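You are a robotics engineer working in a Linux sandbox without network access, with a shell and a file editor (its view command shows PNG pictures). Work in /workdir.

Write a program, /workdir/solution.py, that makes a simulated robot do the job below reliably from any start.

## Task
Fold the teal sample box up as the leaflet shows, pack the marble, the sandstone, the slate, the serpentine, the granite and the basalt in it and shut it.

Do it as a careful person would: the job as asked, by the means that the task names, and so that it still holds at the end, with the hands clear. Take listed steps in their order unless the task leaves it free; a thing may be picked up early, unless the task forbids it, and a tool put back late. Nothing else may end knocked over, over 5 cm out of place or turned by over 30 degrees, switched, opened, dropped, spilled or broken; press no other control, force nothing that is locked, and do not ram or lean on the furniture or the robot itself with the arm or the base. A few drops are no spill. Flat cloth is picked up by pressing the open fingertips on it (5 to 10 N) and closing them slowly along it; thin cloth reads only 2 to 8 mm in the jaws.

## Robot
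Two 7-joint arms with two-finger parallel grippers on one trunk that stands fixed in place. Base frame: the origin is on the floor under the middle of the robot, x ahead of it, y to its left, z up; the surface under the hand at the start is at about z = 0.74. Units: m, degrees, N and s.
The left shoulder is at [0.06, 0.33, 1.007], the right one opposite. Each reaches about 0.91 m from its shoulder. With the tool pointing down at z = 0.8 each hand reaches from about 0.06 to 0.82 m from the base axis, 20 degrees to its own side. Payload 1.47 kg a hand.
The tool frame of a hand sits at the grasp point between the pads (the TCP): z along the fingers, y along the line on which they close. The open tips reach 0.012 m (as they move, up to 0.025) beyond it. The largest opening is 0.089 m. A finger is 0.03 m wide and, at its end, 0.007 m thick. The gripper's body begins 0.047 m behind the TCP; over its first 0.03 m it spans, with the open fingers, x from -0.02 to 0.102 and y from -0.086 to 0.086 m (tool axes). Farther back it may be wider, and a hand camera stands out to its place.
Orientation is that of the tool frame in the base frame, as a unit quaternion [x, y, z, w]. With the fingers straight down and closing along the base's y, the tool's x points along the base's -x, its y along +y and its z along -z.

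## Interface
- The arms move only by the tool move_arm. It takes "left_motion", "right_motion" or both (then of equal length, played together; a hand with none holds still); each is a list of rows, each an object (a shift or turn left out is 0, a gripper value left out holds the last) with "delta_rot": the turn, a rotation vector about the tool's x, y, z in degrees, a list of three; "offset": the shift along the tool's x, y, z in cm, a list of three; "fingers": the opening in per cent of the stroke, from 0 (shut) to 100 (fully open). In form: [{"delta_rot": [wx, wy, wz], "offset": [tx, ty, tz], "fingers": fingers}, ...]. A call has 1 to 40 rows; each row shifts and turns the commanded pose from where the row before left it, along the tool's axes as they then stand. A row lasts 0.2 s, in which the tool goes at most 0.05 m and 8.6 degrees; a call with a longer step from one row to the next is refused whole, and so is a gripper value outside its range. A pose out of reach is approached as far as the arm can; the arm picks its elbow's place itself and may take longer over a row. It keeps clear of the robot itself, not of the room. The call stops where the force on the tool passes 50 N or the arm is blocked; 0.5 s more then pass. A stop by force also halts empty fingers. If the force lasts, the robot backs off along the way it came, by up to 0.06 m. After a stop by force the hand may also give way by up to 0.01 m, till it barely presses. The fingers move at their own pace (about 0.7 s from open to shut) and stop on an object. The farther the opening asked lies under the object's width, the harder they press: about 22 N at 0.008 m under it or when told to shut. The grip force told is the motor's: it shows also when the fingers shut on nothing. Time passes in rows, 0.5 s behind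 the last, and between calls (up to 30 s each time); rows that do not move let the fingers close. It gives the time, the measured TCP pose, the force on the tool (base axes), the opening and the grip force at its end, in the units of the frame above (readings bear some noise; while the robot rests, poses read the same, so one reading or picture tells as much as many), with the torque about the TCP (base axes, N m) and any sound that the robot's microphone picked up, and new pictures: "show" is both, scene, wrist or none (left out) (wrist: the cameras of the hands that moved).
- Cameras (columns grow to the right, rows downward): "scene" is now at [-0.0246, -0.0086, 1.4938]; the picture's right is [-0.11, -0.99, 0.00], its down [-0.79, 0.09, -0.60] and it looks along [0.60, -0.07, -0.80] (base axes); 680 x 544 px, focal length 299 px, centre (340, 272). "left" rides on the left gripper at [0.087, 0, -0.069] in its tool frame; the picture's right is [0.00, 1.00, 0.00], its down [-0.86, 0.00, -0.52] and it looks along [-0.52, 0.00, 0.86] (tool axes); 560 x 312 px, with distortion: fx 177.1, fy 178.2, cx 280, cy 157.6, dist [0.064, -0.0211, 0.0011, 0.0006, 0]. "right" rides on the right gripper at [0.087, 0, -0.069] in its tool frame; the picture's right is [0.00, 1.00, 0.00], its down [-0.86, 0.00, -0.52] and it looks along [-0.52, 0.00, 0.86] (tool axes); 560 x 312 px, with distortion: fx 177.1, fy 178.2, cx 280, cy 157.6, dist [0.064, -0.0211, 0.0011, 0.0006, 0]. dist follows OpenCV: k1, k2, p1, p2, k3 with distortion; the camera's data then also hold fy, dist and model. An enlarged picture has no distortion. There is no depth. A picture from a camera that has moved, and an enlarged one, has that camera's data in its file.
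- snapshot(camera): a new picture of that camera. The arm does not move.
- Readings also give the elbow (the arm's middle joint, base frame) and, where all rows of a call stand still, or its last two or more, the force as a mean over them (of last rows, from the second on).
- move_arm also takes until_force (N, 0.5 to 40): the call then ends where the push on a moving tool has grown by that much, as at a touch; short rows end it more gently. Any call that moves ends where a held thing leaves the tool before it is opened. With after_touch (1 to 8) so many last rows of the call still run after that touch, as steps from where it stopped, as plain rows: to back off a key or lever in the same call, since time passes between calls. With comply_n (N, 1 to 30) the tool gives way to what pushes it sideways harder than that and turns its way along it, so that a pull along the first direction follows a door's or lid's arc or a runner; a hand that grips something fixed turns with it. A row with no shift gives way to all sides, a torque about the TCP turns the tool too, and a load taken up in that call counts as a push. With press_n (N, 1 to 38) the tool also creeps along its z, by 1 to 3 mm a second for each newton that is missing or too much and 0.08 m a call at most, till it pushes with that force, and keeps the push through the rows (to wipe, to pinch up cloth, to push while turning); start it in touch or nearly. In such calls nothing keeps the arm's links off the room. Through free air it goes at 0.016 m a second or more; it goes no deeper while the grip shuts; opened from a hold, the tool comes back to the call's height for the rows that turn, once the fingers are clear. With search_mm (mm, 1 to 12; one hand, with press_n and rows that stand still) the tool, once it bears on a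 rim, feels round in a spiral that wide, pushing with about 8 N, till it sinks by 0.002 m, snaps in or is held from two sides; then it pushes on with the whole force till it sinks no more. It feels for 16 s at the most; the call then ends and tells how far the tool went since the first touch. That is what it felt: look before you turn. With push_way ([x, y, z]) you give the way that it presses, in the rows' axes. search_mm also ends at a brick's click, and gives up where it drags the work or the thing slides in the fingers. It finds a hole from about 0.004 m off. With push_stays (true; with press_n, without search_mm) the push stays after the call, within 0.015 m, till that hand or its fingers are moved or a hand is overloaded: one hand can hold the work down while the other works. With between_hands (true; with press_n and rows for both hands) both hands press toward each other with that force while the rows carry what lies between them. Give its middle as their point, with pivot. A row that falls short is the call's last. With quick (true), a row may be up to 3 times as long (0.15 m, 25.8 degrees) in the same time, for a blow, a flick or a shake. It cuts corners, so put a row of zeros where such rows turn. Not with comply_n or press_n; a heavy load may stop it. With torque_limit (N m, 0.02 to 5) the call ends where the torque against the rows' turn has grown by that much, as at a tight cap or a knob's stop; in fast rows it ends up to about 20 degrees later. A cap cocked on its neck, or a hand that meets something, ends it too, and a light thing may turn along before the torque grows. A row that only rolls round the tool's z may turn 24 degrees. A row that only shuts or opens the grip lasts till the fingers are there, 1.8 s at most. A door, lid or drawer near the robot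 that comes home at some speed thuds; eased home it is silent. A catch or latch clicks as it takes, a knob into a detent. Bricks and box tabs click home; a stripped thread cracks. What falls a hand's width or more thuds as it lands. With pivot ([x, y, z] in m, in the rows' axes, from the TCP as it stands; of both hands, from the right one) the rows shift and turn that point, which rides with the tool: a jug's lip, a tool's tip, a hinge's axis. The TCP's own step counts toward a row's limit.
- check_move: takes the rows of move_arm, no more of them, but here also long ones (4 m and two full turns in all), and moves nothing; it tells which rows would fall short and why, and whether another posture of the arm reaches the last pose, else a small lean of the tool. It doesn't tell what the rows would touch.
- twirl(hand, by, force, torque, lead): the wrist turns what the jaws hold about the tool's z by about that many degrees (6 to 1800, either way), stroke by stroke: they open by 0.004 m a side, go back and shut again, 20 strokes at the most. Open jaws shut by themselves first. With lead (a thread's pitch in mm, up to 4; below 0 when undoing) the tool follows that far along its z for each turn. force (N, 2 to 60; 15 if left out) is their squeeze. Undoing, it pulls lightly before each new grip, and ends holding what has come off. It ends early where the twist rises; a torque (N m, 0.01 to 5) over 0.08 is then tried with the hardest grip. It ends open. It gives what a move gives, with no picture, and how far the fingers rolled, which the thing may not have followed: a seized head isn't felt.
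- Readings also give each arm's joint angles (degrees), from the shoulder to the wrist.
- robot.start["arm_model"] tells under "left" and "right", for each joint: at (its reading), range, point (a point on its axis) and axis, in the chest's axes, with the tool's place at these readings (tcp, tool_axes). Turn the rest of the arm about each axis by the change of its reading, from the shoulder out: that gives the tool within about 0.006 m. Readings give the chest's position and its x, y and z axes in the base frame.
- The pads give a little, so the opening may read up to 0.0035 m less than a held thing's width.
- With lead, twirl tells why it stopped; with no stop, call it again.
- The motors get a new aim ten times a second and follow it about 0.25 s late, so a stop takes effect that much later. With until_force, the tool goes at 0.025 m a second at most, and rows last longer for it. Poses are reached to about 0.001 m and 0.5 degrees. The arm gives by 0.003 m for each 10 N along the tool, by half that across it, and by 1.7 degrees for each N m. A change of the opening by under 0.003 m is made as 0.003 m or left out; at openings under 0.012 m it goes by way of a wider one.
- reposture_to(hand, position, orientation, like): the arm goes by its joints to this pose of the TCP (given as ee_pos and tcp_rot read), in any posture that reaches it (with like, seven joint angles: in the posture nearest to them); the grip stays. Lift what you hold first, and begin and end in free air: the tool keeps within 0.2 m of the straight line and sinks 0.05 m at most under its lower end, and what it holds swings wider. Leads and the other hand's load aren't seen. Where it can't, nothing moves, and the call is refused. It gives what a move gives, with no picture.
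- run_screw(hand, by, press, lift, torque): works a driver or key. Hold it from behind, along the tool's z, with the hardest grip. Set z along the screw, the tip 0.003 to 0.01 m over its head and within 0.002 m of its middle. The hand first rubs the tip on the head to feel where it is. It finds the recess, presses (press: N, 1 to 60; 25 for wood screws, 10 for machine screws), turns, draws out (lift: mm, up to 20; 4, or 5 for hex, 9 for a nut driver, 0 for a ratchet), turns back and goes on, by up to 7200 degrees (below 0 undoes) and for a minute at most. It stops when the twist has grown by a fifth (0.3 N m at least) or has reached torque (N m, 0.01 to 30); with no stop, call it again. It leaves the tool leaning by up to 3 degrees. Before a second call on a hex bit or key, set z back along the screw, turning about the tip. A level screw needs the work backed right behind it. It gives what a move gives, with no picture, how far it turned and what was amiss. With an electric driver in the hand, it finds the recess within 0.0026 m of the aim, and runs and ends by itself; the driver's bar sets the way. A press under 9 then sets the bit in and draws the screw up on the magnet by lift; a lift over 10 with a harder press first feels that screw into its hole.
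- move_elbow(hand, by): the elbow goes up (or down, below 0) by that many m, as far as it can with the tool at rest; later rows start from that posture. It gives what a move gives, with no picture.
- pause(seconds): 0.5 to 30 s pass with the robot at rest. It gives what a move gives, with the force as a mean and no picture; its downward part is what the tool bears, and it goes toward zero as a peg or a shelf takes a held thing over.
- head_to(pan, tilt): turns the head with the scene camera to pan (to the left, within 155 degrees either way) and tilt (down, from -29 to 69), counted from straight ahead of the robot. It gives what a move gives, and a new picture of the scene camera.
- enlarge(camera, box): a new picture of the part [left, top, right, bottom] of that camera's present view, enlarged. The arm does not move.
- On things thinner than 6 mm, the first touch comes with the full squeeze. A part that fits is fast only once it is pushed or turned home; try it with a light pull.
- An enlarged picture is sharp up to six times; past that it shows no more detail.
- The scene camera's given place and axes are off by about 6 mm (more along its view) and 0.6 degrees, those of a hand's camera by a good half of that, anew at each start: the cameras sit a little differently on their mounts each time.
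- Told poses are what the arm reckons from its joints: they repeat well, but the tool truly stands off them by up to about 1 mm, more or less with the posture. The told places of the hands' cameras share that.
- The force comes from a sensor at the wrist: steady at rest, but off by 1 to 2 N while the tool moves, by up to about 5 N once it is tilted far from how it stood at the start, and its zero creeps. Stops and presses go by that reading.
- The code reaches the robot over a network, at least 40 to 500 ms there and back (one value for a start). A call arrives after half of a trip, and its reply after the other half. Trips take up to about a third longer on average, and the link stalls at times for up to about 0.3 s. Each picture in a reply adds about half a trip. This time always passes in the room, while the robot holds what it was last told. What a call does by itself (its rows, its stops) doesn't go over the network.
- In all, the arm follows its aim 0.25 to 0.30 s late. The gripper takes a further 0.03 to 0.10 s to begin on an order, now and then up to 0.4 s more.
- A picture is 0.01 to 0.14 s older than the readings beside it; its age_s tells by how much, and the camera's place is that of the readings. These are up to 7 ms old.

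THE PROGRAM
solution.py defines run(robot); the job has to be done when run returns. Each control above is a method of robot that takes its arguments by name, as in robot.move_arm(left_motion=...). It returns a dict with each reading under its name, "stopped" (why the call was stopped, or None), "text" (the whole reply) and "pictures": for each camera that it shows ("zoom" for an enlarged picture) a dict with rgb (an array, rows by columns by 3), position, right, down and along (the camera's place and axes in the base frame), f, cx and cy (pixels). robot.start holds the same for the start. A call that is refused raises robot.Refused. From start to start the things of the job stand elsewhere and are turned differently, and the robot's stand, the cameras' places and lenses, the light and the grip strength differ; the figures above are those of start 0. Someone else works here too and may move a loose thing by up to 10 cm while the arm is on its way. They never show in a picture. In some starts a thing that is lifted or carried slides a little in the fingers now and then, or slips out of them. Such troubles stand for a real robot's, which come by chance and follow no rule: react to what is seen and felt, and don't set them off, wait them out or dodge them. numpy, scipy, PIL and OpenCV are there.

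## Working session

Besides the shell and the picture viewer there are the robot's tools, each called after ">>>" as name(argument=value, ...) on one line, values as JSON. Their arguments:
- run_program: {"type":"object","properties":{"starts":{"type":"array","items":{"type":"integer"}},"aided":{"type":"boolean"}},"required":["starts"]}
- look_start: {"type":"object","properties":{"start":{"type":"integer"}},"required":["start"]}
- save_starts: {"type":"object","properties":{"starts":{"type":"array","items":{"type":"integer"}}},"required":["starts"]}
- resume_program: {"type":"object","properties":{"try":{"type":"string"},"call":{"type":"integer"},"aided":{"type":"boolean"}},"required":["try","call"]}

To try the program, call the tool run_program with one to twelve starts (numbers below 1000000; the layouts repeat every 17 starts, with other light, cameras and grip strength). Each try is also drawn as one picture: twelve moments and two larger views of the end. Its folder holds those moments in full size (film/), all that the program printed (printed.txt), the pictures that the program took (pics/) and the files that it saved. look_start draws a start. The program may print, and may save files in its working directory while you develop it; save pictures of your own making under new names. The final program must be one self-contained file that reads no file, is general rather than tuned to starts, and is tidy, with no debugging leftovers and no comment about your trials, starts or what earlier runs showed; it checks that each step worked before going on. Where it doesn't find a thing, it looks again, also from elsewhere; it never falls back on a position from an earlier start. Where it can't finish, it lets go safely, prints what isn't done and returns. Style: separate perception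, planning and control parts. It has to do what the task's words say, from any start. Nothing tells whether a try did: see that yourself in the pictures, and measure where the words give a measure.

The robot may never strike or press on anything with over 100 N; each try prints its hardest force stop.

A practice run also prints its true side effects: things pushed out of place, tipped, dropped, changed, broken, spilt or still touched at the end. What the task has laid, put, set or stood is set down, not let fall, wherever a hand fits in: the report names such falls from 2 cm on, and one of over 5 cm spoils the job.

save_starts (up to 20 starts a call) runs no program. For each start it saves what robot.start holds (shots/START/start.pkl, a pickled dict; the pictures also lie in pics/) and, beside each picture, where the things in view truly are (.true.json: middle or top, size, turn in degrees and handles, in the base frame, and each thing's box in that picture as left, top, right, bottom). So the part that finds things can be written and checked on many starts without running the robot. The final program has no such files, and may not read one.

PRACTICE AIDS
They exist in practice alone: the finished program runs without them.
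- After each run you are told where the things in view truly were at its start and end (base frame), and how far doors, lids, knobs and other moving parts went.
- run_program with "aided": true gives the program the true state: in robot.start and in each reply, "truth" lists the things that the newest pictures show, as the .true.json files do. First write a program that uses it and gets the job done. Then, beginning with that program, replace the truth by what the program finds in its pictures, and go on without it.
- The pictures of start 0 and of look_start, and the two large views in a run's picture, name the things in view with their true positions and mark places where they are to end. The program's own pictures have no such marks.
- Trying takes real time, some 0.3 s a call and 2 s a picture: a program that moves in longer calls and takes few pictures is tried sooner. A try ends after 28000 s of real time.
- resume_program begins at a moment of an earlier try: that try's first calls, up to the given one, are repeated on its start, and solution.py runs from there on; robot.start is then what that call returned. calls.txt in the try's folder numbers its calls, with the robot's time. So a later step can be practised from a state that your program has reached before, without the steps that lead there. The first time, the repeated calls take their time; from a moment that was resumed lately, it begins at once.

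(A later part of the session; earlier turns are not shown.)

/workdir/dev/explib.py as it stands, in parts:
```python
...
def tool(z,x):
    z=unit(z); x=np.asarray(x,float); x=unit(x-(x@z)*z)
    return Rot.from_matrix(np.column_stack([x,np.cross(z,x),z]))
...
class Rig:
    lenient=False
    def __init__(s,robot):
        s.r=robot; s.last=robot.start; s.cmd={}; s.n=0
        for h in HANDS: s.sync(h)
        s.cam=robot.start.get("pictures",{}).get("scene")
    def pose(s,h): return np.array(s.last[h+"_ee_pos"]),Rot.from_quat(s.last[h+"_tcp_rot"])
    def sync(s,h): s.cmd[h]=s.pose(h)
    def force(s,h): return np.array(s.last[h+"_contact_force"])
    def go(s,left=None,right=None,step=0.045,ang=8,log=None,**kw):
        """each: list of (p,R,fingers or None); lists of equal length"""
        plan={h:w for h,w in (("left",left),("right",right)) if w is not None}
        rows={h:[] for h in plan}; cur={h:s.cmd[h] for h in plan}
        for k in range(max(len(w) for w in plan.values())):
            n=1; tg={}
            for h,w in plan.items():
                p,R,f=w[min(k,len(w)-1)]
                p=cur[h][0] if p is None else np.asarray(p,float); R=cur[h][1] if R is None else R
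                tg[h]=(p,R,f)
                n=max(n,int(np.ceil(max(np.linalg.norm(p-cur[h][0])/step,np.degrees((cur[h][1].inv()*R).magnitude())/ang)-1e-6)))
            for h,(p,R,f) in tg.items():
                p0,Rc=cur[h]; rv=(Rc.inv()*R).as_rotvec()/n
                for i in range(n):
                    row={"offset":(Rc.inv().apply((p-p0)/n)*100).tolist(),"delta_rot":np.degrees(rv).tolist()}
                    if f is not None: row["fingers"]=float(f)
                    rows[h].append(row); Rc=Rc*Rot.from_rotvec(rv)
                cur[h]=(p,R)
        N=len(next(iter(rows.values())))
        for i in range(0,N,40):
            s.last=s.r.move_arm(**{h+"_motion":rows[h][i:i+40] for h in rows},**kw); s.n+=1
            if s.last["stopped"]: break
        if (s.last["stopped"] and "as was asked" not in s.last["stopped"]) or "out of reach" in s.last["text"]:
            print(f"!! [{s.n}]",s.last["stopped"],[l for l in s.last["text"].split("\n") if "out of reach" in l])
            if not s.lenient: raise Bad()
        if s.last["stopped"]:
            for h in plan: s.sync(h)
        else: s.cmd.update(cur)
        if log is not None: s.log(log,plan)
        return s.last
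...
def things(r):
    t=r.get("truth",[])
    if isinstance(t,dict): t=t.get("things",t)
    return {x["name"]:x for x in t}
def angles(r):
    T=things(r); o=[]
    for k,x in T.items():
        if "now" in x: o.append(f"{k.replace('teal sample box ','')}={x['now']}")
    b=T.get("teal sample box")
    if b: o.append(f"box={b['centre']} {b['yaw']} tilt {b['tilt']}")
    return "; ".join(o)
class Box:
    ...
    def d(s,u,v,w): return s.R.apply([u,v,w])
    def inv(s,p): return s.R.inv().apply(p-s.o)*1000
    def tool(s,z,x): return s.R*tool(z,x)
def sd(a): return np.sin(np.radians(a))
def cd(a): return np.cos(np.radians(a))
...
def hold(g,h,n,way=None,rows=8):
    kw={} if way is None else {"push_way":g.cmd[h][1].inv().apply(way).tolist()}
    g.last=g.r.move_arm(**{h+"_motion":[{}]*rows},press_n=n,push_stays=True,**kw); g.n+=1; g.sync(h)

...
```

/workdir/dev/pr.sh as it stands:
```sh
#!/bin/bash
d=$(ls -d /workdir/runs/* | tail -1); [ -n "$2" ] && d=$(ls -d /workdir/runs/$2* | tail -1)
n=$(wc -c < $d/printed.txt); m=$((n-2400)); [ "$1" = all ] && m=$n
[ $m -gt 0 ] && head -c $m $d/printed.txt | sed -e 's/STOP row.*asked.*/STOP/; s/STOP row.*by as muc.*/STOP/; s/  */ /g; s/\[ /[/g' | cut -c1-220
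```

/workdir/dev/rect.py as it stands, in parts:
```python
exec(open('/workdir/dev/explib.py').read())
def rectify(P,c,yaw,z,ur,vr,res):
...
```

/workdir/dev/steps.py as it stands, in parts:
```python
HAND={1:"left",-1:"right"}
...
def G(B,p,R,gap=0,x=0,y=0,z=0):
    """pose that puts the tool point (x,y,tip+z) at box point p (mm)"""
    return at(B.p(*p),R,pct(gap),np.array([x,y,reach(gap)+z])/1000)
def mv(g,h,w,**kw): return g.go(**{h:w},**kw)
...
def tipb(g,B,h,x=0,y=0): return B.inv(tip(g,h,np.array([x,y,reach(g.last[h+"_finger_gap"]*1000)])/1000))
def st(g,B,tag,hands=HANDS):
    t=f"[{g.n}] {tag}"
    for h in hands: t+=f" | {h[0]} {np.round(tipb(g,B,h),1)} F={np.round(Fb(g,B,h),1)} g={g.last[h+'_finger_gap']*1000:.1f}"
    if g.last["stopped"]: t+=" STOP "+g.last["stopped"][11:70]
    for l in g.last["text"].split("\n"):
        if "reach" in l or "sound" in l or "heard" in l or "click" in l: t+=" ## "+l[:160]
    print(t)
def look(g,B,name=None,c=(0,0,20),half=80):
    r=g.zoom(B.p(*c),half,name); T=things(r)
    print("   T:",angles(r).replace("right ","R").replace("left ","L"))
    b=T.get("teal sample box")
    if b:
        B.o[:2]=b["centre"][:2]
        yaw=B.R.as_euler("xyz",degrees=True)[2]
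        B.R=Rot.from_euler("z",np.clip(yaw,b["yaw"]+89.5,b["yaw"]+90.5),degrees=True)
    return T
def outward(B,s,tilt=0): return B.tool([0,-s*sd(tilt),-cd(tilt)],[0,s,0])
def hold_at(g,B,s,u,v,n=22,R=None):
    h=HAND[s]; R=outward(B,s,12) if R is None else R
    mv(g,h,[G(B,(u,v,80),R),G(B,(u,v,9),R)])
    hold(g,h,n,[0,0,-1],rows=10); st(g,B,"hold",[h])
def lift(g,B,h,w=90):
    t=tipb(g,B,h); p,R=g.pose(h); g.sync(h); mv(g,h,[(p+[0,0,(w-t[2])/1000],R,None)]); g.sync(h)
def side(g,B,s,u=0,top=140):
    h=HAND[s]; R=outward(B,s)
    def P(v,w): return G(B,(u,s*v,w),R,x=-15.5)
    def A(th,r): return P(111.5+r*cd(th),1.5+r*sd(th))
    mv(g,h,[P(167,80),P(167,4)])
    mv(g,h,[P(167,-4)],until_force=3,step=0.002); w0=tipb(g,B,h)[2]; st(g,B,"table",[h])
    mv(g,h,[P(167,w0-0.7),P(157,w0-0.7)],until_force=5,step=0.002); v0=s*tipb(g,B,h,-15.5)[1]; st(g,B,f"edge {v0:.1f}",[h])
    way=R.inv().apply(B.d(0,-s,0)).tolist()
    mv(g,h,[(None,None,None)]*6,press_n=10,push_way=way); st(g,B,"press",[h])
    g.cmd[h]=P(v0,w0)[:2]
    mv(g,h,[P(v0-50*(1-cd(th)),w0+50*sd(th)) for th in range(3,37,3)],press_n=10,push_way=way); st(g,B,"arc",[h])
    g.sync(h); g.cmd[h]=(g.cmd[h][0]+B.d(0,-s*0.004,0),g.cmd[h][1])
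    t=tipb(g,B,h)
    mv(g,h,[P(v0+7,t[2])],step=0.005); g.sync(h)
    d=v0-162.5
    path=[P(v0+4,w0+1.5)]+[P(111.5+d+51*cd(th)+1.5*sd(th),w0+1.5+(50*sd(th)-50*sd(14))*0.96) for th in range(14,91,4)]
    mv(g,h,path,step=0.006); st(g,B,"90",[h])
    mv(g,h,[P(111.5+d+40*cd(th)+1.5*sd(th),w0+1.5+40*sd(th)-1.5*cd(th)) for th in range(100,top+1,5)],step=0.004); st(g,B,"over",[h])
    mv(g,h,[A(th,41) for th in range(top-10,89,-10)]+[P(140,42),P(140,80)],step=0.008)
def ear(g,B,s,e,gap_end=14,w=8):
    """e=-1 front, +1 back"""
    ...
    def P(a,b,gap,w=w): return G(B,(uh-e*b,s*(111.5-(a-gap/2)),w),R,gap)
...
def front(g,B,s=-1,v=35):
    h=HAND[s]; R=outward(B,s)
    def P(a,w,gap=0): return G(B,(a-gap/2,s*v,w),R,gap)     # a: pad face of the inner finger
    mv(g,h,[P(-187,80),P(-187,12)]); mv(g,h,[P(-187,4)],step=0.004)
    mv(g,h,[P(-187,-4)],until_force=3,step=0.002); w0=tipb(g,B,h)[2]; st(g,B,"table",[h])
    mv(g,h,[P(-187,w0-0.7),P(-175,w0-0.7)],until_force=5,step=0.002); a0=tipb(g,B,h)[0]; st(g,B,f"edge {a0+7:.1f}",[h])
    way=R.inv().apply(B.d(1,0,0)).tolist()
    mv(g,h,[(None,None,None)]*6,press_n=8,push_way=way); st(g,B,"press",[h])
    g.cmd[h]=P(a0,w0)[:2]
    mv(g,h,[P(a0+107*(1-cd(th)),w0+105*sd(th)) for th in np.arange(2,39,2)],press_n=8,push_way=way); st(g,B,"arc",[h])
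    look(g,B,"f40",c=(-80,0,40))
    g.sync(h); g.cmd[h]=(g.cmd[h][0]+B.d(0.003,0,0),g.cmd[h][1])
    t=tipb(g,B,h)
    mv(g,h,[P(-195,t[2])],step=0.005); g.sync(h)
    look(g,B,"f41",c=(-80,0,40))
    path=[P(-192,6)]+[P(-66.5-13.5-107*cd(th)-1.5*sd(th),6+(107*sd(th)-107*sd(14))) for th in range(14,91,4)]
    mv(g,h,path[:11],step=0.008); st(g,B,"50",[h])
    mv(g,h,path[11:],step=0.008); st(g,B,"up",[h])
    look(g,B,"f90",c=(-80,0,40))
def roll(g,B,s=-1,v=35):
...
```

>>> run_program(starts=[0], aided=true)

```text
start 0: the program ran to its end; ended at 94 s after 35 calls; force stops 0; side effects: samplebox is still touched; samplebox left side is still touched; samplebox left front ear is still touched; picture: runs/013_start0/film.png
truly, at the start (base frame, m): teal sample box middle [0.529, -0.088, 0.741], turned -84.0 degrees; marble middle [0.521, 0.16, 0.75], turned -40.0 degrees; teal sample box inside top [0.531, -0.088, 0.743], turned -84.0 degrees; sandstone middle [0.584, -0.371, 0.75], turned -15.0 degrees; slate middle [0.697, -0.277, 0.75], turned 101.0 degrees; serpentine middle [0.545, 0.295, 0.75], turned 49.0 degrees; granite middle [0.441, 0.14, 0.75], turned 69.0 degrees; basalt middle [0.435, -0.288, 0.75], turned -105.0 degrees; teal sample box left front ear middle [0.422, 0.038, 0.741], turned to -0.0 degrees (shut 90.0, open 0.0); teal sample box left side middle [0.514, 0.048, 0.741], turned to 0.0 degrees (shut 90.0, open 0.0); teal sample box right side middle [0.545, -0.224, 0.741], turned to 0.0 degrees (shut 90.0, open 0.0); teal sample box right back ear middle [0.636, -0.214, 0.741], turned to 0.0 degrees (shut 90.0, open 0.0); teal sample box right front ear middle [0.453, -0.234, 0.741], turned to -0.0 degrees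 (shut 90.0, open 0.0); teal sample box left back ear middle [0.605, 0.059, 0.741], turned to 0.0 degrees (shut 90.0, open 0.0); teal sample box front wall middle [0.438, -0.098, 0.741], turned to -0.0 degrees (shut 90.0, open 0.0); teal sample box wall top middle [0.409, -0.102, 0.741], turned to -0.0 degrees (shut 90.0, open 0.0)
truly, at the end (base frame, m): teal sample box middle [0.538, -0.09, 0.741], turned -84.0 degrees; marble middle [0.521, 0.16, 0.75], turned -40.0 degrees; teal sample box inside top [0.54, -0.09, 0.743], turned -84.0 degrees; sandstone middle [0.584, -0.371, 0.75], turned -15.0 degrees; slate middle [0.697, -0.277, 0.75], turned 101.0 degrees; serpentine middle [0.545, 0.295, 0.75], turned 49.0 degrees; granite middle [0.441, 0.14, 0.75], turned 69.0 degrees; basalt middle [0.435, -0.288, 0.75], turned -105.0 degrees; teal sample box left front ear middle [0.494, 0.011, 0.767], turned to 168.1 degrees (shut 90.0, open 0.0); teal sample box left side middle [0.527, 0.021, 0.767], turned to 89.3 degrees (shut 90.0, open 0.0); teal sample box right side middle [0.55, -0.209, 0.766], turned to 72.9 degrees (shut 90.0, open 0.0); teal sample box front wall middle [0.446, -0.099, 0.742], turned to 0.0 degrees (shut 90.0, open 0.0); teal sample box back wall middle [0.63, -0.081, 0.741], turned to 0.1 degrees (shut 90.0, open 0.0); teal sample box right back ear middle [0.641, -0.201, 0.765], turned to -2.4 degrees (shut 90.0, open 0.0); teal sample box right front ear middle [0.458, -0.219, 0.766], turned to -2.3 degrees (shut 90.0, open 0.0); teal sample box left back ear middle [0.619, 0.03, 0.767], turned to -1.1 degrees (shut 90.0, open 0.0)
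truly, parts that move: teal sample box left front ear turns from 90 (shut) to 0 (open) degrees: -0 at the start, -9.7 to 168.1 on the way, 168.1 at the end; teal sample box left side turns from 90 (shut) to 0 (open) degrees: 0 at the start, 0 to 140.3 on the way, 89.3 at the end; teal sample box right side turns from 90 (shut) to 0 (open) degrees: 0 at the start, 0 to 141.1 on the way, 72.9 at the end; teal sample box right back ear turns from 90 (shut) to 0 (open) degrees: 0 at the start, -11.4 to 0 on the way, -2.4 at the end; teal sample box right front ear turns from 90 (shut) to 0 (open) degrees: -0 at the start, -11.5 to -0 on the way, -2.3 at the end; teal sample box left back ear turns from 90 (shut) to 0 (open) degrees: 0 at the start, -9.7 to 0.1 on the way, -1.1 at the end; teal sample box front wall turns from 90 (shut) to 0 (open) degrees: -0 at the start, -0 to -0 on the way, 0 at the end; teal sample box wall top turns from 90 (shut) to 0 (open) degrees: -0 at the start, -0 to -0 on the way, -0 at the end
[2] rep right [ 16.   8.  -8. 117.   1.  56.  91.] [13.4, 7.5, -5.6, 116.8, 0.7, 55.5, 90.9]
[3] rep left [ 40.  19.  -6. 104.  14.  50. 122.] [40.9, 18.8, -7.1, 104.0, 14.7, 50.6, 121.9]
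[5] hold | l [ 1.5 43.7  4.1] F=[-6.9  5.9 22.7] g=0.0
[7] table | r [  -1.1 -182.4    0. ] F=[-0.2 -0.2  0.1] g=0.0 STOP row 4 (right hand): the force on the tool changed by as muc
[8] edge 163.2 | r [   1.1 -178.7   -0.2] F=[ 0.9 -1.3  1.3] g=0.0 STOP row 6 (right hand): the force on the tool changed by as muc
[9] press | r [   1.  -178.5   -0.1] F=[ -0.2 -10.2   2.6] g=0.0
[10] arc | r [   0.7 -170.4   28.3] F=[ 0.5 -9.3  1.5] g=0.0
[12] 90 | r [   0.7 -130.3   39.4] F=[ 0.5 -2.8  0.9] g=0.0
[13] over | r [ -0.2 -97.4  27.1] F=[-4.5 -7.1  8.9] g=0.0
   T: Rside=72.9; Lside=0.1; front wall=0.0; back wall=0.1; Rfront ear=-2.4; Rback ear=-2.4; Lback ear=0.1; Lfront ear=0.0; box=[0.532, -0.089, 0.741] -84.0 tilt 0
[19] hold | r [  2.2 -44.9   5.3] F=[-7.8 -1.1 22.1] g=0.0
[21] table | l [ -0.3 181.7  -1.3] F=[-0.4  0.4  0.1] g=0.0 STOP row 4 (left hand): the force on the tool changed by as much
[22] edge 162.9 | l [  1.  178.4  -1.1] F=[ 0.1 -0.7  2.1] g=0.0 STOP row 5 (left hand): the force on the tool changed by as much
[23] press | l [  1.3 177.9  -1.4] F=[-2.2  9.8  6.3] g=0.0
[24] arc | l [  1.4 170.1  25.3] F=[-0.1  9.   0.7] g=0.0
[26] 90 | l [  0.6 130.4  37.8] F=[0.1 2.8 1.4] g=0.0
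[27] over | l [-0.2 95.6 25.5] F=[-2.8  7.1  8.4] g=0.0
   T: Rside=72.9; Lside=72.2; front wall=0.0; back wall=0.1; Rback ear=-2.4; Rfront ear=-2.3; Lfront ear=-1.1; Lback ear=-1.1; box=[0.536, -0.091, 0.741] -84.0 tilt 0
[32] ear90 | l [-82.3 101.    7.8] F=[-1.1  0.3  0.4] g=53.6
[33] ear135 | l [-44.5  99.8   7.6] F=[-1.7  0.6 -0.1] g=31.9
!! [34] stopped in row 6 (left hand): the held thing left the tool; the commanded pose is now the measured one []
left front ear=168.1; left side=89.4; right side=72.9; front wall=0.0; back wall=0.1; right back ear=-2.4; right front ear=-2.3; left back ear=-1.1; box=[0.538, -0.09, 0.741] -84.0 tilt 0
```

```bash
cd /workdir; dev/pr.sh
```

```text
(no output)
```

```bash
cd /workdir; python3 - <<'EOF'
s=open('dev/explib.py').read()
s=s.replace("rows={h:[] for h in plan}; cur=","owner=[]; rows={h:[] for h in plan}; cur=")
s=s.replace("            for h,(p,R,f) in tg.items():\n","            owner+=[k]*n\n            for h,(p,R,f) in tg.items():\n")
s=s.replace("""            if s.last["stopped"]: break
""","""            if s.last["stopped"]: break
        if s.last["stopped"] and "held thing left" in s.last["stopped"] and not s.carry:
            import re
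            m=re.search(r"row (\\d+)",s.last["stopped"]); k=owner[min(N-1,i+int(m.group(1))-1)] if m else owner[-1]
            print("   (left the tool)",k)
            for h in plan: s.sync(h)
            return s.go(**{h:w[min(k,len(w)-1):] for h,w in plan.items()},step=step,ang=ang,log=log,**kw)
""").replace("lenient=False","lenient=False; carry=False")
open('dev/explib.py','w').write(s)
EOF
cat > dev/e10.py <<'EOF'
def main(g):
    B=Box([0.536,-0.091],6.2)
    ear(g,B,1,-1,gap_end=12); look(g,B,"e1")
    lift(g,B,"right"); mv(g,"right",[G(B,(-60,-170,90),outward(B,-1))])
    hold_at(g,B,1,30,60,25,B.tool([0,-sd(8),-cd(8)],[1,0,0])); ear(g,B,-1,-1,gap_end=12); look(g,B,"e2")
    front(g,B,v=45); roll(g,B,v=45)
EOF
cat dev/explib.py dev/kin.py dev/steps.py dev/e10.py > solution.py
```

```text
(no output)
```

>>> resume_program(try="013_start0", call=29, aided=true)

```text
start 0: the program ran to its end; ended at 182 s after 50 calls; force stops 0; side effects: samplebox is still touched; picture: runs/014_start0/film.png
truly, at the start (base frame, m): teal sample box middle [0.529, -0.088, 0.741], turned -84.0 degrees; marble middle [0.521, 0.16, 0.75], turned -40.0 degrees; teal sample box inside top [0.531, -0.088, 0.743], turned -84.0 degrees; sandstone middle [0.584, -0.371, 0.75], turned -15.0 degrees; slate middle [0.697, -0.277, 0.75], turned 101.0 degrees; serpentine middle [0.545, 0.295, 0.75], turned 49.0 degrees; granite middle [0.441, 0.14, 0.75], turned 69.0 degrees; basalt middle [0.435, -0.288, 0.75], turned -105.0 degrees; teal sample box left front ear middle [0.422, 0.038, 0.741], turned to -0.0 degrees (shut 90.0, open 0.0); teal sample box left side middle [0.514, 0.048, 0.741], turned to 0.0 degrees (shut 90.0, open 0.0); teal sample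 box right side middle [0.545, -0.224, 0.741], turned to 0.0 degrees (shut 90.0, open 0.0); teal sample box right back ear middle [0.636, -0.214, 0.741], turned to 0.0 degrees (shut 90.0, open 0.0); teal sample box right front ear middle [0.453, -0.234, 0.741], turned to -0.0 degrees (shut 90.0, open 0.0); teal sample box left back ear middle [0.605, 0.059, 0.741], turned to 0.0 degrees (shut 90.0, open 0.0); teal sample box front wall middle [0.438, -0.098, 0.741], turned to -0.0 degrees (shut 90.0, open 0.0); teal sample box wall top middle [0.409, -0.102, 0.741], turned to -0.0 degrees (shut 90.0, open 0.0)
truly, at the end (base frame, m): teal sample box middle [0.547, -0.094, 0.741], turned -83.0 degrees; marble middle [0.521, 0.16, 0.75], turned -40.0 degrees; teal sample box inside top [0.549, -0.093, 0.743], turned -83.0 degrees; sandstone middle [0.584, -0.371, 0.75], turned -15.0 degrees; slate middle [0.697, -0.277, 0.75], turned 101.0 degrees; serpentine middle [0.545, 0.295, 0.75], turned 49.0 degrees; granite middle [0.441, 0.14, 0.75], turned 69.0 degrees; basalt middle [0.435, -0.288, 0.75], turned -105.0 degrees; teal sample box left side middle [0.532, 0.025, 0.766], turned to 72.3 degrees (shut 90.0, open 0.0); teal sample box left back ear middle [0.623, 0.037, 0.766], turned to -1.0 degrees (shut 90.0, open 0.0); teal sample box right front ear middle [0.495, -0.192, 0.774], turned to 87.5 degrees (shut 90.0, open 0.0); teal sample box back wall middle [0.639, -0.082, 0.741], turned to 0.1 degrees (shut 90.0, open 0.0); teal sample box left front ear middle [0.475, -0.011, 0.775], turned to 93.8 degrees (shut 90.0, open 0.0); teal sample box front wall middle [0.456, -0.105, 0.742], turned to 0.3 degrees (shut 90.0, open 0.0); teal sample box right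 side middle [0.563, -0.212, 0.766], turned to 73.2 degrees (shut 90.0, open 0.0); teal sample box wall top middle [0.427, -0.109, 0.742], turned to -0.3 degrees (shut 90.0, open 0.0)
truly, parts that move: teal sample box left front ear turns from 90 (shut) to 0 (open) degrees: -0 at the start, -9.7 to 167.8 on the way, 93.8 at the end; teal sample box left side turns from 90 (shut) to 0 (open) degrees: 0 at the start, 0 to 140.3 on the way, 72.3 at the end; teal sample box right side turns from 90 (shut) to 0 (open) degrees: 0 at the start, 0 to 141.1 on the way, 73.2 at the end; teal sample box right back ear turns from 90 (shut) to 0 (open) degrees: 0 at the start, -11.4 to 0 on the way, -2.4 at the end; teal sample box right front ear turns from 90 (shut) to 0 (open) degrees: -0 at the start, -11.5 to 166.5 on the way, 87.5 at the end; teal sample box left back ear turns from 90 (shut) to 0 (open) degrees: 0 at the start, -9.7 to 0.1 on the way, -1 at the end; teal sample box front wall turns from 90 (shut) to 0 (open) degrees: -0 at the start, -0 to 0.3 on the way, 0.3 at the end; teal sample box wall top turns from 90 (shut) to 0 (open) degrees: -0 at the start, -0.3 to -0 on the way, -0.3 at the end
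.1] F=[-0.3 -0.4 -0.2] g=0.0
[31] up | r [-81.5 -46.6  86.8] F=[-0.5 -0.3  0.1] g=0.0
   T: Lside=72.4; Lback ear=-1.0; Rfront ear=87.5; back wall=0.1; Lfront ear=93.8; front wall=0.3; wall top=-0.3; inner wall=-0.4; box=[0.547, -0.093, 0.741] -83.0 tilt 0
[33] roll30 | l [28.5 59.6  1.2] F=[-1.2  3.  25. ] g=0.0 | r [-61.4 -46.8  85.6] F=[-0.5 -0.1 -0.1] g=18.7
   T: Lside=72.4; Lback ear=-1.0; Rfront ear=87.5; back wall=0.1; Lfront ear=93.8; front wall=0.3; Rside=73.2; wall top=-0.3; box=[0.547, -0.093, 0.741] -83.0 tilt 0
[35] roll60 | l [28.5 59.5  1.2] F=[-1.1  2.9 24.6] g=0.0 | r [-54.8 -46.   72.3] F=[-0.4 -0.2  0.1] g=33.1
   T: Lside=72.4; Rfront ear=87.5; Lback ear=-1.0; back wall=0.1; Lfront ear=93.8; front wall=0.3; Rside=73.2; wall top=-0.3; box=[0.547, -0.093, 0.741] -83.0 tilt 0
[37] roll90 | l [28.5 59.5  1.2] F=[-1.1  2.7 25. ] g=0.0 | r [-50.1 -46.4  53.9] F=[-0.5 -0.1  0. ] g=42.0
   T: Lside=72.4; Rfront ear=87.5; Lback ear=-1.0; back wall=0.1; Lfront ear=93.8; front wall=0.3; Rside=73.2; wall top=-0.3; box=[0.547, -0.093, 0.741] -83.0 tilt 0
[39] roll120 | l [28.5 59.5  1.2] F=[-1.2  2.8 24.8] g=0.0 | r [-50.2 -46.2  34.8] F=[-0.3 -0.4  0.1] g=41.3
   T: Rfront ear=87.5; Lside=72.3; front wall=0.3; Lback ear=-1.0; back wall=0.1; Lfront ear=93.8; Rside=73.2; wall top=-0.3; box=[0.547, -0.093, 0.741] -83.0 tilt 0
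[41] roll140 | l [28.4 59.4  1.2] F=[-1.   2.6 24.8] g=0.0 | r [-54.2 -46.2  24.7] F=[-0.4 -0.5 -0.1] g=32.4
   T: Rfront ear=87.5; Lside=72.3; front wall=0.3; Lback ear=-1.0; back wall=0.1; wall top=-0.3; Lfront ear=93.8; Rside=73.2; box=[0.547, -0.094, 0.741] -83.0 tilt 0
[43] pinch24 | l [28.6 60.4  1.2] F=[-0.9  2.5 24.7] g=0.0 | r [-56.5 -46.3  19.1] F=[-0.5 -0.3 -0.2] g=24.4
[44] pinch16 | l [28.6 60.4  1.2] F=[-0.9  2.5 24.8] g=0.0 | r [-59.8 -46.8  19.4] F=[-0.5 -0.3 -0.1] g=16.3
[45] pinch12 | l [28.6 60.4  1.2] F=[-0.8  2.5 24.6] g=0.0 | r [-62.3 -46.3  19.4] F=[-0.4 -0.4 -0.1] g=12.4
[46] pinch8 | l [28.6 60.4  1.2] F=[-0.9  2.7 24.7] g=0.0 | r [-63.6 -45.8  19.6] F=[-0.4 -0.4 -0.2] g=8.9
   T: Rfront ear=87.5; Lside=72.3; front wall=0.3; wall top=-0.3; Lback ear=-1.0; back wall=0.1; Lfront ear=93.8; Rside=73.2; box=[0.547, -0.094, 0.741] -83.0 tilt 0
[49] out | l [28.6 60.2  1.2] F=[-1.1  2.5 24.8] g=0.0 | r [-62.5 -46.3  88.4] F=[-0.4 -0.5 -0.1] g=25.6
   T: Lside=72.3; Lback ear=-1.0; Rfront ear=87.5; back wall=0.1; Lfront ear=93.8; front wall=0.3; Rside=73.2; wall top=-0.3; box=[0.547, -0.094, 0.741] -83.0 tilt 0
```

```bash
cd /workdir; dev/pr.sh
```

```text
[3] ear90 | l [-81.6 100.8 7.4] F=[-1. 0.4 0.3] g=53.6
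[4] ear135 | l [-43.2 99.3 8.4] F=[-1.4 0.7 0.3] g=31.9
 (left the tool) 2
[6] pinch | l [-35.3 107.9 6.6] F=[-2.1 2.8 0. ] g=13.2
 T: Rside=72.9; Lfront ear=93.9; front wall=0.0; back wall=0.1; Rback ear=-2.4; Rfront ear=-2.3; Lside=72.4; wall top=-0.0; box=[0.538, -0.09, 0.741] -84.0 tilt 0
[13] hold | l [32.4 57.4 1.2] F=[-7.4 6.2 25.6] g=0.0
[16] ear90 | r [-80.5 -101. 9. ] F=[-1. -0.1 -0.1] g=54.0
[17] ear135 | r [-42.9 -100.5 8.6] F=[-2.4 -1.8 -0.9] g=32.9
[18] pinch | r [-35.3 -110.2 8. ] F=[-5.2 -5.6 0. ] g=12.0
 T: Lside=72.4; Rfront ear=87.5; Lback ear=-1.0; back wall=0.1; Lfront ear=93.8; Rside=73.2; front wall=0.0; wall top=-0.0; box=[0.546, -0.093, 0.741] -83.0 tilt 0
[23] table | r [-187.2 -44.7 -0.2] F=[-0.5 -0.3 0. ] g=0.0 STOP
[24] edge -178.6 | r [-185.6 -45.3 -0.2] F=[0.7 -0.5 1.8] g=0.0 STOP
[25] press | r [-181. -45.1 -0.3] F=[-8.6 0.2 7.1] g=0.0
[26] arc | r [-142.9 -46. 63.6] F=[-0.3 -0.4 -0.1] g=0.0
 T: Lside=72.4; Lback ear=-1.0; back wall=0.1; Lfront ear=93.8; inner wall=-0.4; wall top=-0.3; Rfront ear=87.5; front wall=0.3; box=[0.547, -0.093, 0.741] -83.0 tilt 0
 T: Lside=72.4; Lback ear=-1.0; back wall=0.1; Lfront ear=93.8; inner wall=-0.4; wall top=-0.3; front wall=0.3; Rfront ear=87.5; box=[0.547, -0.093, 0.741] -83.0 tilt 0
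[30] 50 | r [-149.9 -46.4 62.1] F=[-0.3 -0.4 -0.2] g=0.0
[31] up | r [-81.5 -46.6 86.8] F=[-0.5 -0.3 0.1] g=0.0
 T: Lside=72
```

```bash
cd /workdir
python3 - <<'EOF'
s=open('dev/steps.py').read()
a=s.index('def hold_at('); b=s.index('def lift(')
s=s[:a]+'''def nudge(g,h,d,n,rows=5,**kw):
    R=g.pose(h)[1]; o=(R.inv().apply(d)*100/rows).tolist()
    g.last=g.r.move_arm(**{h+"_motion":[{"offset":o}]*rows+[{}]*n},**kw); g.n+=1; g.sync(h)
def hold_at(g,B,s,u,v,n=22,R=None):
    h=HAND[s]; R=outward(B,s,12) if R is None else R
    mv(g,h,[G(B,(u,v,80),R),G(B,(u,v,20),R),G(B,(u,v,9),R)])
    hold(g,h,n,[0,0,-1],rows=8); st(g,B,"hold",[h])
    F=g.force(h)*[1,1,0]
    nudge(g,h,F*0.0005,2,press_n=n,push_stays=True,push_way=R.inv().apply([0,0,-1]).tolist()); st(g,B,"relief",[h])
def bite(g,B,h,d,n):
    way=g.pose(h)[1].inv().apply(d).tolist()
    nudge(g,h,np.zeros(3),3,press_n=n,push_way=way); st(g,B,"press",[h])
    for k in range(4):
        Fz=g.force(h)[2]
        if Fz<1.8: break
        nudge(g,h,np.array([0,0,min(Fz-0.7,4)*0.0003]),3,rows=3,press_n=n,push_way=way); st(g,B,"unload",[h])
    return way
'''+s[b:]
a=s.index('    mv(g,h,[P(-187,w0-0.7)'); b=s.index('    look(g,B,"f40"')
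s=s[:a]+'''    mv(g,h,[P(-183,w0-0.3)],step=0.002)
    way=bite(g,B,h,B.d(1,0,0),9); a0=tipb(g,B,h)[0]
    g.cmd[h]=P(a0,w0)[:2]
    mv(g,h,[P(a0+107*(1-cd(th)),w0+105*sd(th)) for th in [0.4,0.8,1.3,2,3,4.5]+list(range(6,39,2))],press_n=9,push_way=way); st(g,B,"arc",[h])
'''+s[b:]
a=s.index('    mv(g,h,[P(167,w0-0.7)'); b=s.index('    g.sync(h); g.cmd[h]=(g.cmd[h][0]+B.d(0,-s*0.004')
s=s[:a]+'''    mv(g,h,[P(165,w0-0.3)],step=0.002)
    way=bite(g,B,h,B.d(0,-s,0),11); v0=s*tipb(g,B,h,-15.5)[1]
    g.cmd[h]=P(v0,w0)[:2]
    mv(g,h,[P(v0-50*(1-cd(th)),w0+50*sd(th)) for th in [1,2,4]+list(range(6,37,3))],press_n=11,push_way=way); st(g,B,"arc",[h])
'''+s[b:]
s=s.replace('''    print("   T:",angles(r).replace("right ","R").replace("left ","L"))''','''    if g.verbose: print("   T:",angles(r).replace("right ","R").replace("left ","L").replace("front ","f").replace("back ","b").replace("; "," "))''')
open('dev/steps.py','w').write(s)
s=open('dev/explib.py').read().replace("lenient=False;","lenient=False; verbose=True;"); open('dev/explib.py','w').write(s)
EOF
cat > dev/e10.py <<'EOF'
def main(g):
    B=Box([0.546,-0.093],6.8)
    front(g,B,v=42)
    if things(g.last).get("x") is None and g.force("right")[0]>-1: return
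    roll(g,B,v=42)
EOF
cat dev/explib.py dev/kin.py dev/steps.py dev/e10.py > solution.py; sed -n 46,52p runs/014_start0/calls.txt
```

```text
46 122.8 s move_arm
47 124.9 s move_arm
48 128.9 s move_arm
49 129.3 s enlarge
50 133.3 s move_arm
51 134.6 s move_arm
52 136.3 s move_arm
```

>>> resume_program(try="014_start0", call=49, aided=true)

```text
start 0: the program ran to its end; ended at 166 s after 16 calls; force stops 0; side effects: samplebox is still touched; picture: runs/015_start0/film.png
truly, at the start (base frame, m): teal sample box middle [0.529, -0.088, 0.741], turned -84.0 degrees; marble middle [0.521, 0.16, 0.75], turned -40.0 degrees; teal sample box inside top [0.531, -0.088, 0.743], turned -84.0 degrees; sandstone middle [0.584, -0.371, 0.75], turned -15.0 degrees; slate middle [0.697, -0.277, 0.75], turned 101.0 degrees; serpentine middle [0.545, 0.295, 0.75], turned 49.0 degrees; granite middle [0.441, 0.14, 0.75], turned 69.0 degrees; basalt middle [0.435, -0.288, 0.75], turned -105.0 degrees; teal sample box left front ear middle [0.422, 0.038, 0.741], turned to -0.0 degrees (shut 90.0, open 0.0); teal sample box left side middle [0.514, 0.048, 0.741], turned to 0.0 degrees (shut 90.0, open 0.0); teal sample box right side middle [0.545, -0.224, 0.741], turned to 0.0 degrees (shut 90.0, open 0.0); teal sample box right back ear middle [0.636, -0.214, 0.741], turned to 0.0 degrees (shut 90.0, open 0.0); teal sample box right front ear middle [0.453, -0.234, 0.741], turned to -0.0 degrees (shut 90.0, open 0.0); teal sample box left back ear middle [0.605, 0.059, 0.741], turned to 0.0 degrees (shut 90.0, open 0.0); teal sample box front wall middle [0.438, -0.098, 0.741], turned to -0.0 degrees (shut 90.0, open 0.0); teal sample box wall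 top middle [0.409, -0.102, 0.741], turned to -0.0 degrees (shut 90.0, open 0.0)
truly, at the end (base frame, m): teal sample box middle [0.548, -0.093, 0.741], turned -82.0 degrees; marble middle [0.521, 0.16, 0.75], turned -40.0 degrees; teal sample box inside top [0.55, -0.093, 0.743], turned -82.0 degrees; sandstone middle [0.584, -0.371, 0.75], turned -15.0 degrees; slate middle [0.697, -0.277, 0.75], turned 101.0 degrees; serpentine middle [0.545, 0.295, 0.75], turned 49.0 degrees; granite middle [0.441, 0.14, 0.75], turned 69.0 degrees; basalt middle [0.435, -0.288, 0.75], turned -105.0 degrees; teal sample box left side middle [0.533, 0.025, 0.766], turned to 72.4 degrees (shut 90.0, open 0.0); teal sample box left back ear middle [0.623, 0.038, 0.766], turned to -1.0 degrees (shut 90.0, open 0.0); teal sample box back wall middle [0.64, -0.081, 0.741], turned to 0.1 degrees (shut 90.0, open 0.0); teal sample box right front ear middle [0.496, -0.192, 0.774], turned to 87.5 degrees (shut 90.0, open 0.0); teal sample box left front ear middle [0.475, -0.011, 0.775], turned to 93.8 degrees (shut 90.0, open 0.0); teal sample box front wall middle [0.457, -0.105, 0.742], turned to 0.6 degrees (shut 90.0, open 0.0); teal sample box wall top middle [0.428, -0.109, 0.742], turned to -0.5 degrees (shut 90.0, open 0.0); teal sample box inner wall middle [0.4, -0.113, 0.742], turned to -0.3 degrees (shut 90.0, open 0.0)
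truly, parts that move: teal sample box left front ear turns from 90 (shut) to 0 (open) degrees: -0 at the start, -1.1 to 167.8 on the way, 93.8 at the end; teal sample box left side turns from 90 (shut) to 0 (open) degrees: 0 at the start, 0 to 89.9 on the way, 72.4 at the end; teal sample box right side turns from 90 (shut) to 0 (open) degrees: 0 at the start, 0 to 92.8 on the way, 73.2 at the end; teal sample box right back ear turns from 90 (shut) to 0 (open) degrees: 0 at the start, -2.4 to 0 on the way, -2.4 at the end; teal sample box right front ear turns from 90 (shut) to 0 (open) degrees: -0 at the start, -2.3 to 166.5 on the way, 87.5 at the end; teal sample box left back ear turns from 90 (shut) to 0 (open) degrees: 0 at the start, -1.1 to 0 on the way, -1 at the end; teal sample box front wall turns from 90 (shut) to 0 (open) degrees: -0 at the start, -0 to 0.6 on the way, 0.6 at the end; teal sample box wall top turns from 90 (shut) to 0 (open) degrees: -0 at the start, -0.5 to -0 on the way, -0.5 at the end
[3] table | r [-187.1  -41.4   -0.1] F=[-0.3 -0.2 -0.2] g=0.0 STOP row 4 (right hand): the force on the tool changed by as muc
[5] press | r [-181.2  -42.3    0. ] F=[-9.5  0.4  6.9] g=0.0
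[6] unload | r [-180.6  -43.2   -0.2] F=[-8.2 -0.8  2.3] g=0.0
[7] unload | r [-179.9  -43.5   -0.4] F=[-8.3 -1.1  2.6] g=0.0
[8] unload | r [-179.   -44.3   -0.1] F=[-7.7 -1.3  0.6] g=0.0
[9] arc | r [-136.8  -42.3   65.5] F=[-0.4 -0.1 -0.3] g=0.0
   T: Lside=72.4 Lbear=-1.0 bwall=0.1 Lfear=93.8 inner wall=-0.3 wall top=-0.5 Rfear=87.5 fwall=0.6 lid=-0.1 box=[0.548, -0.093, 0.741] -82.0 tilt 0
   T: Lside=72.4 Lbear=-1.0 bwall=0.1 Lfear=93.8 inner wall=-0.3 wall top=-0.5 fwall=0.6 Rfear=87.5 lid=-0.1 box=[0.548, -0.093, 0.741] -82.0 tilt 0
[14] 50 | r [-150.6  -41.7   62. ] F=[-0.5 -0.2 -0.2] g=0.0
[15] up | r [-81.5 -41.4  86.9] F=[-0.6 -0.3 -0.1] g=0.0
   T: Lside=72.4 Lbear=-1.0 bwall=0.1 Rfear=87.5 Lfear=93.8 fwall=0.6 wall top=-0.5 inner wall=-0.3 Rside=73.2 box=[0.548, -0.093, 0.741] -82.0 tilt 0
```

```bash
cd /workdir; ls; ls dev runs
```

```text
dev
pics
runs
shots
solution.py
start0
v
dev:
e1.py
e10.py
e2.py
e3.py
e4.py
e5.py
e6.py
e7.py
e8.py
e9.py
explib.py
kin.py
mont.py
pr.sh
rect.py
steps.py

runs:
002_start0
003_start0
004_start0
005_start0
006_start0
007_start0
008_start0
009_start0
010_start0
011_start0
012_start0
013_start0
014_start0
015_start0
```

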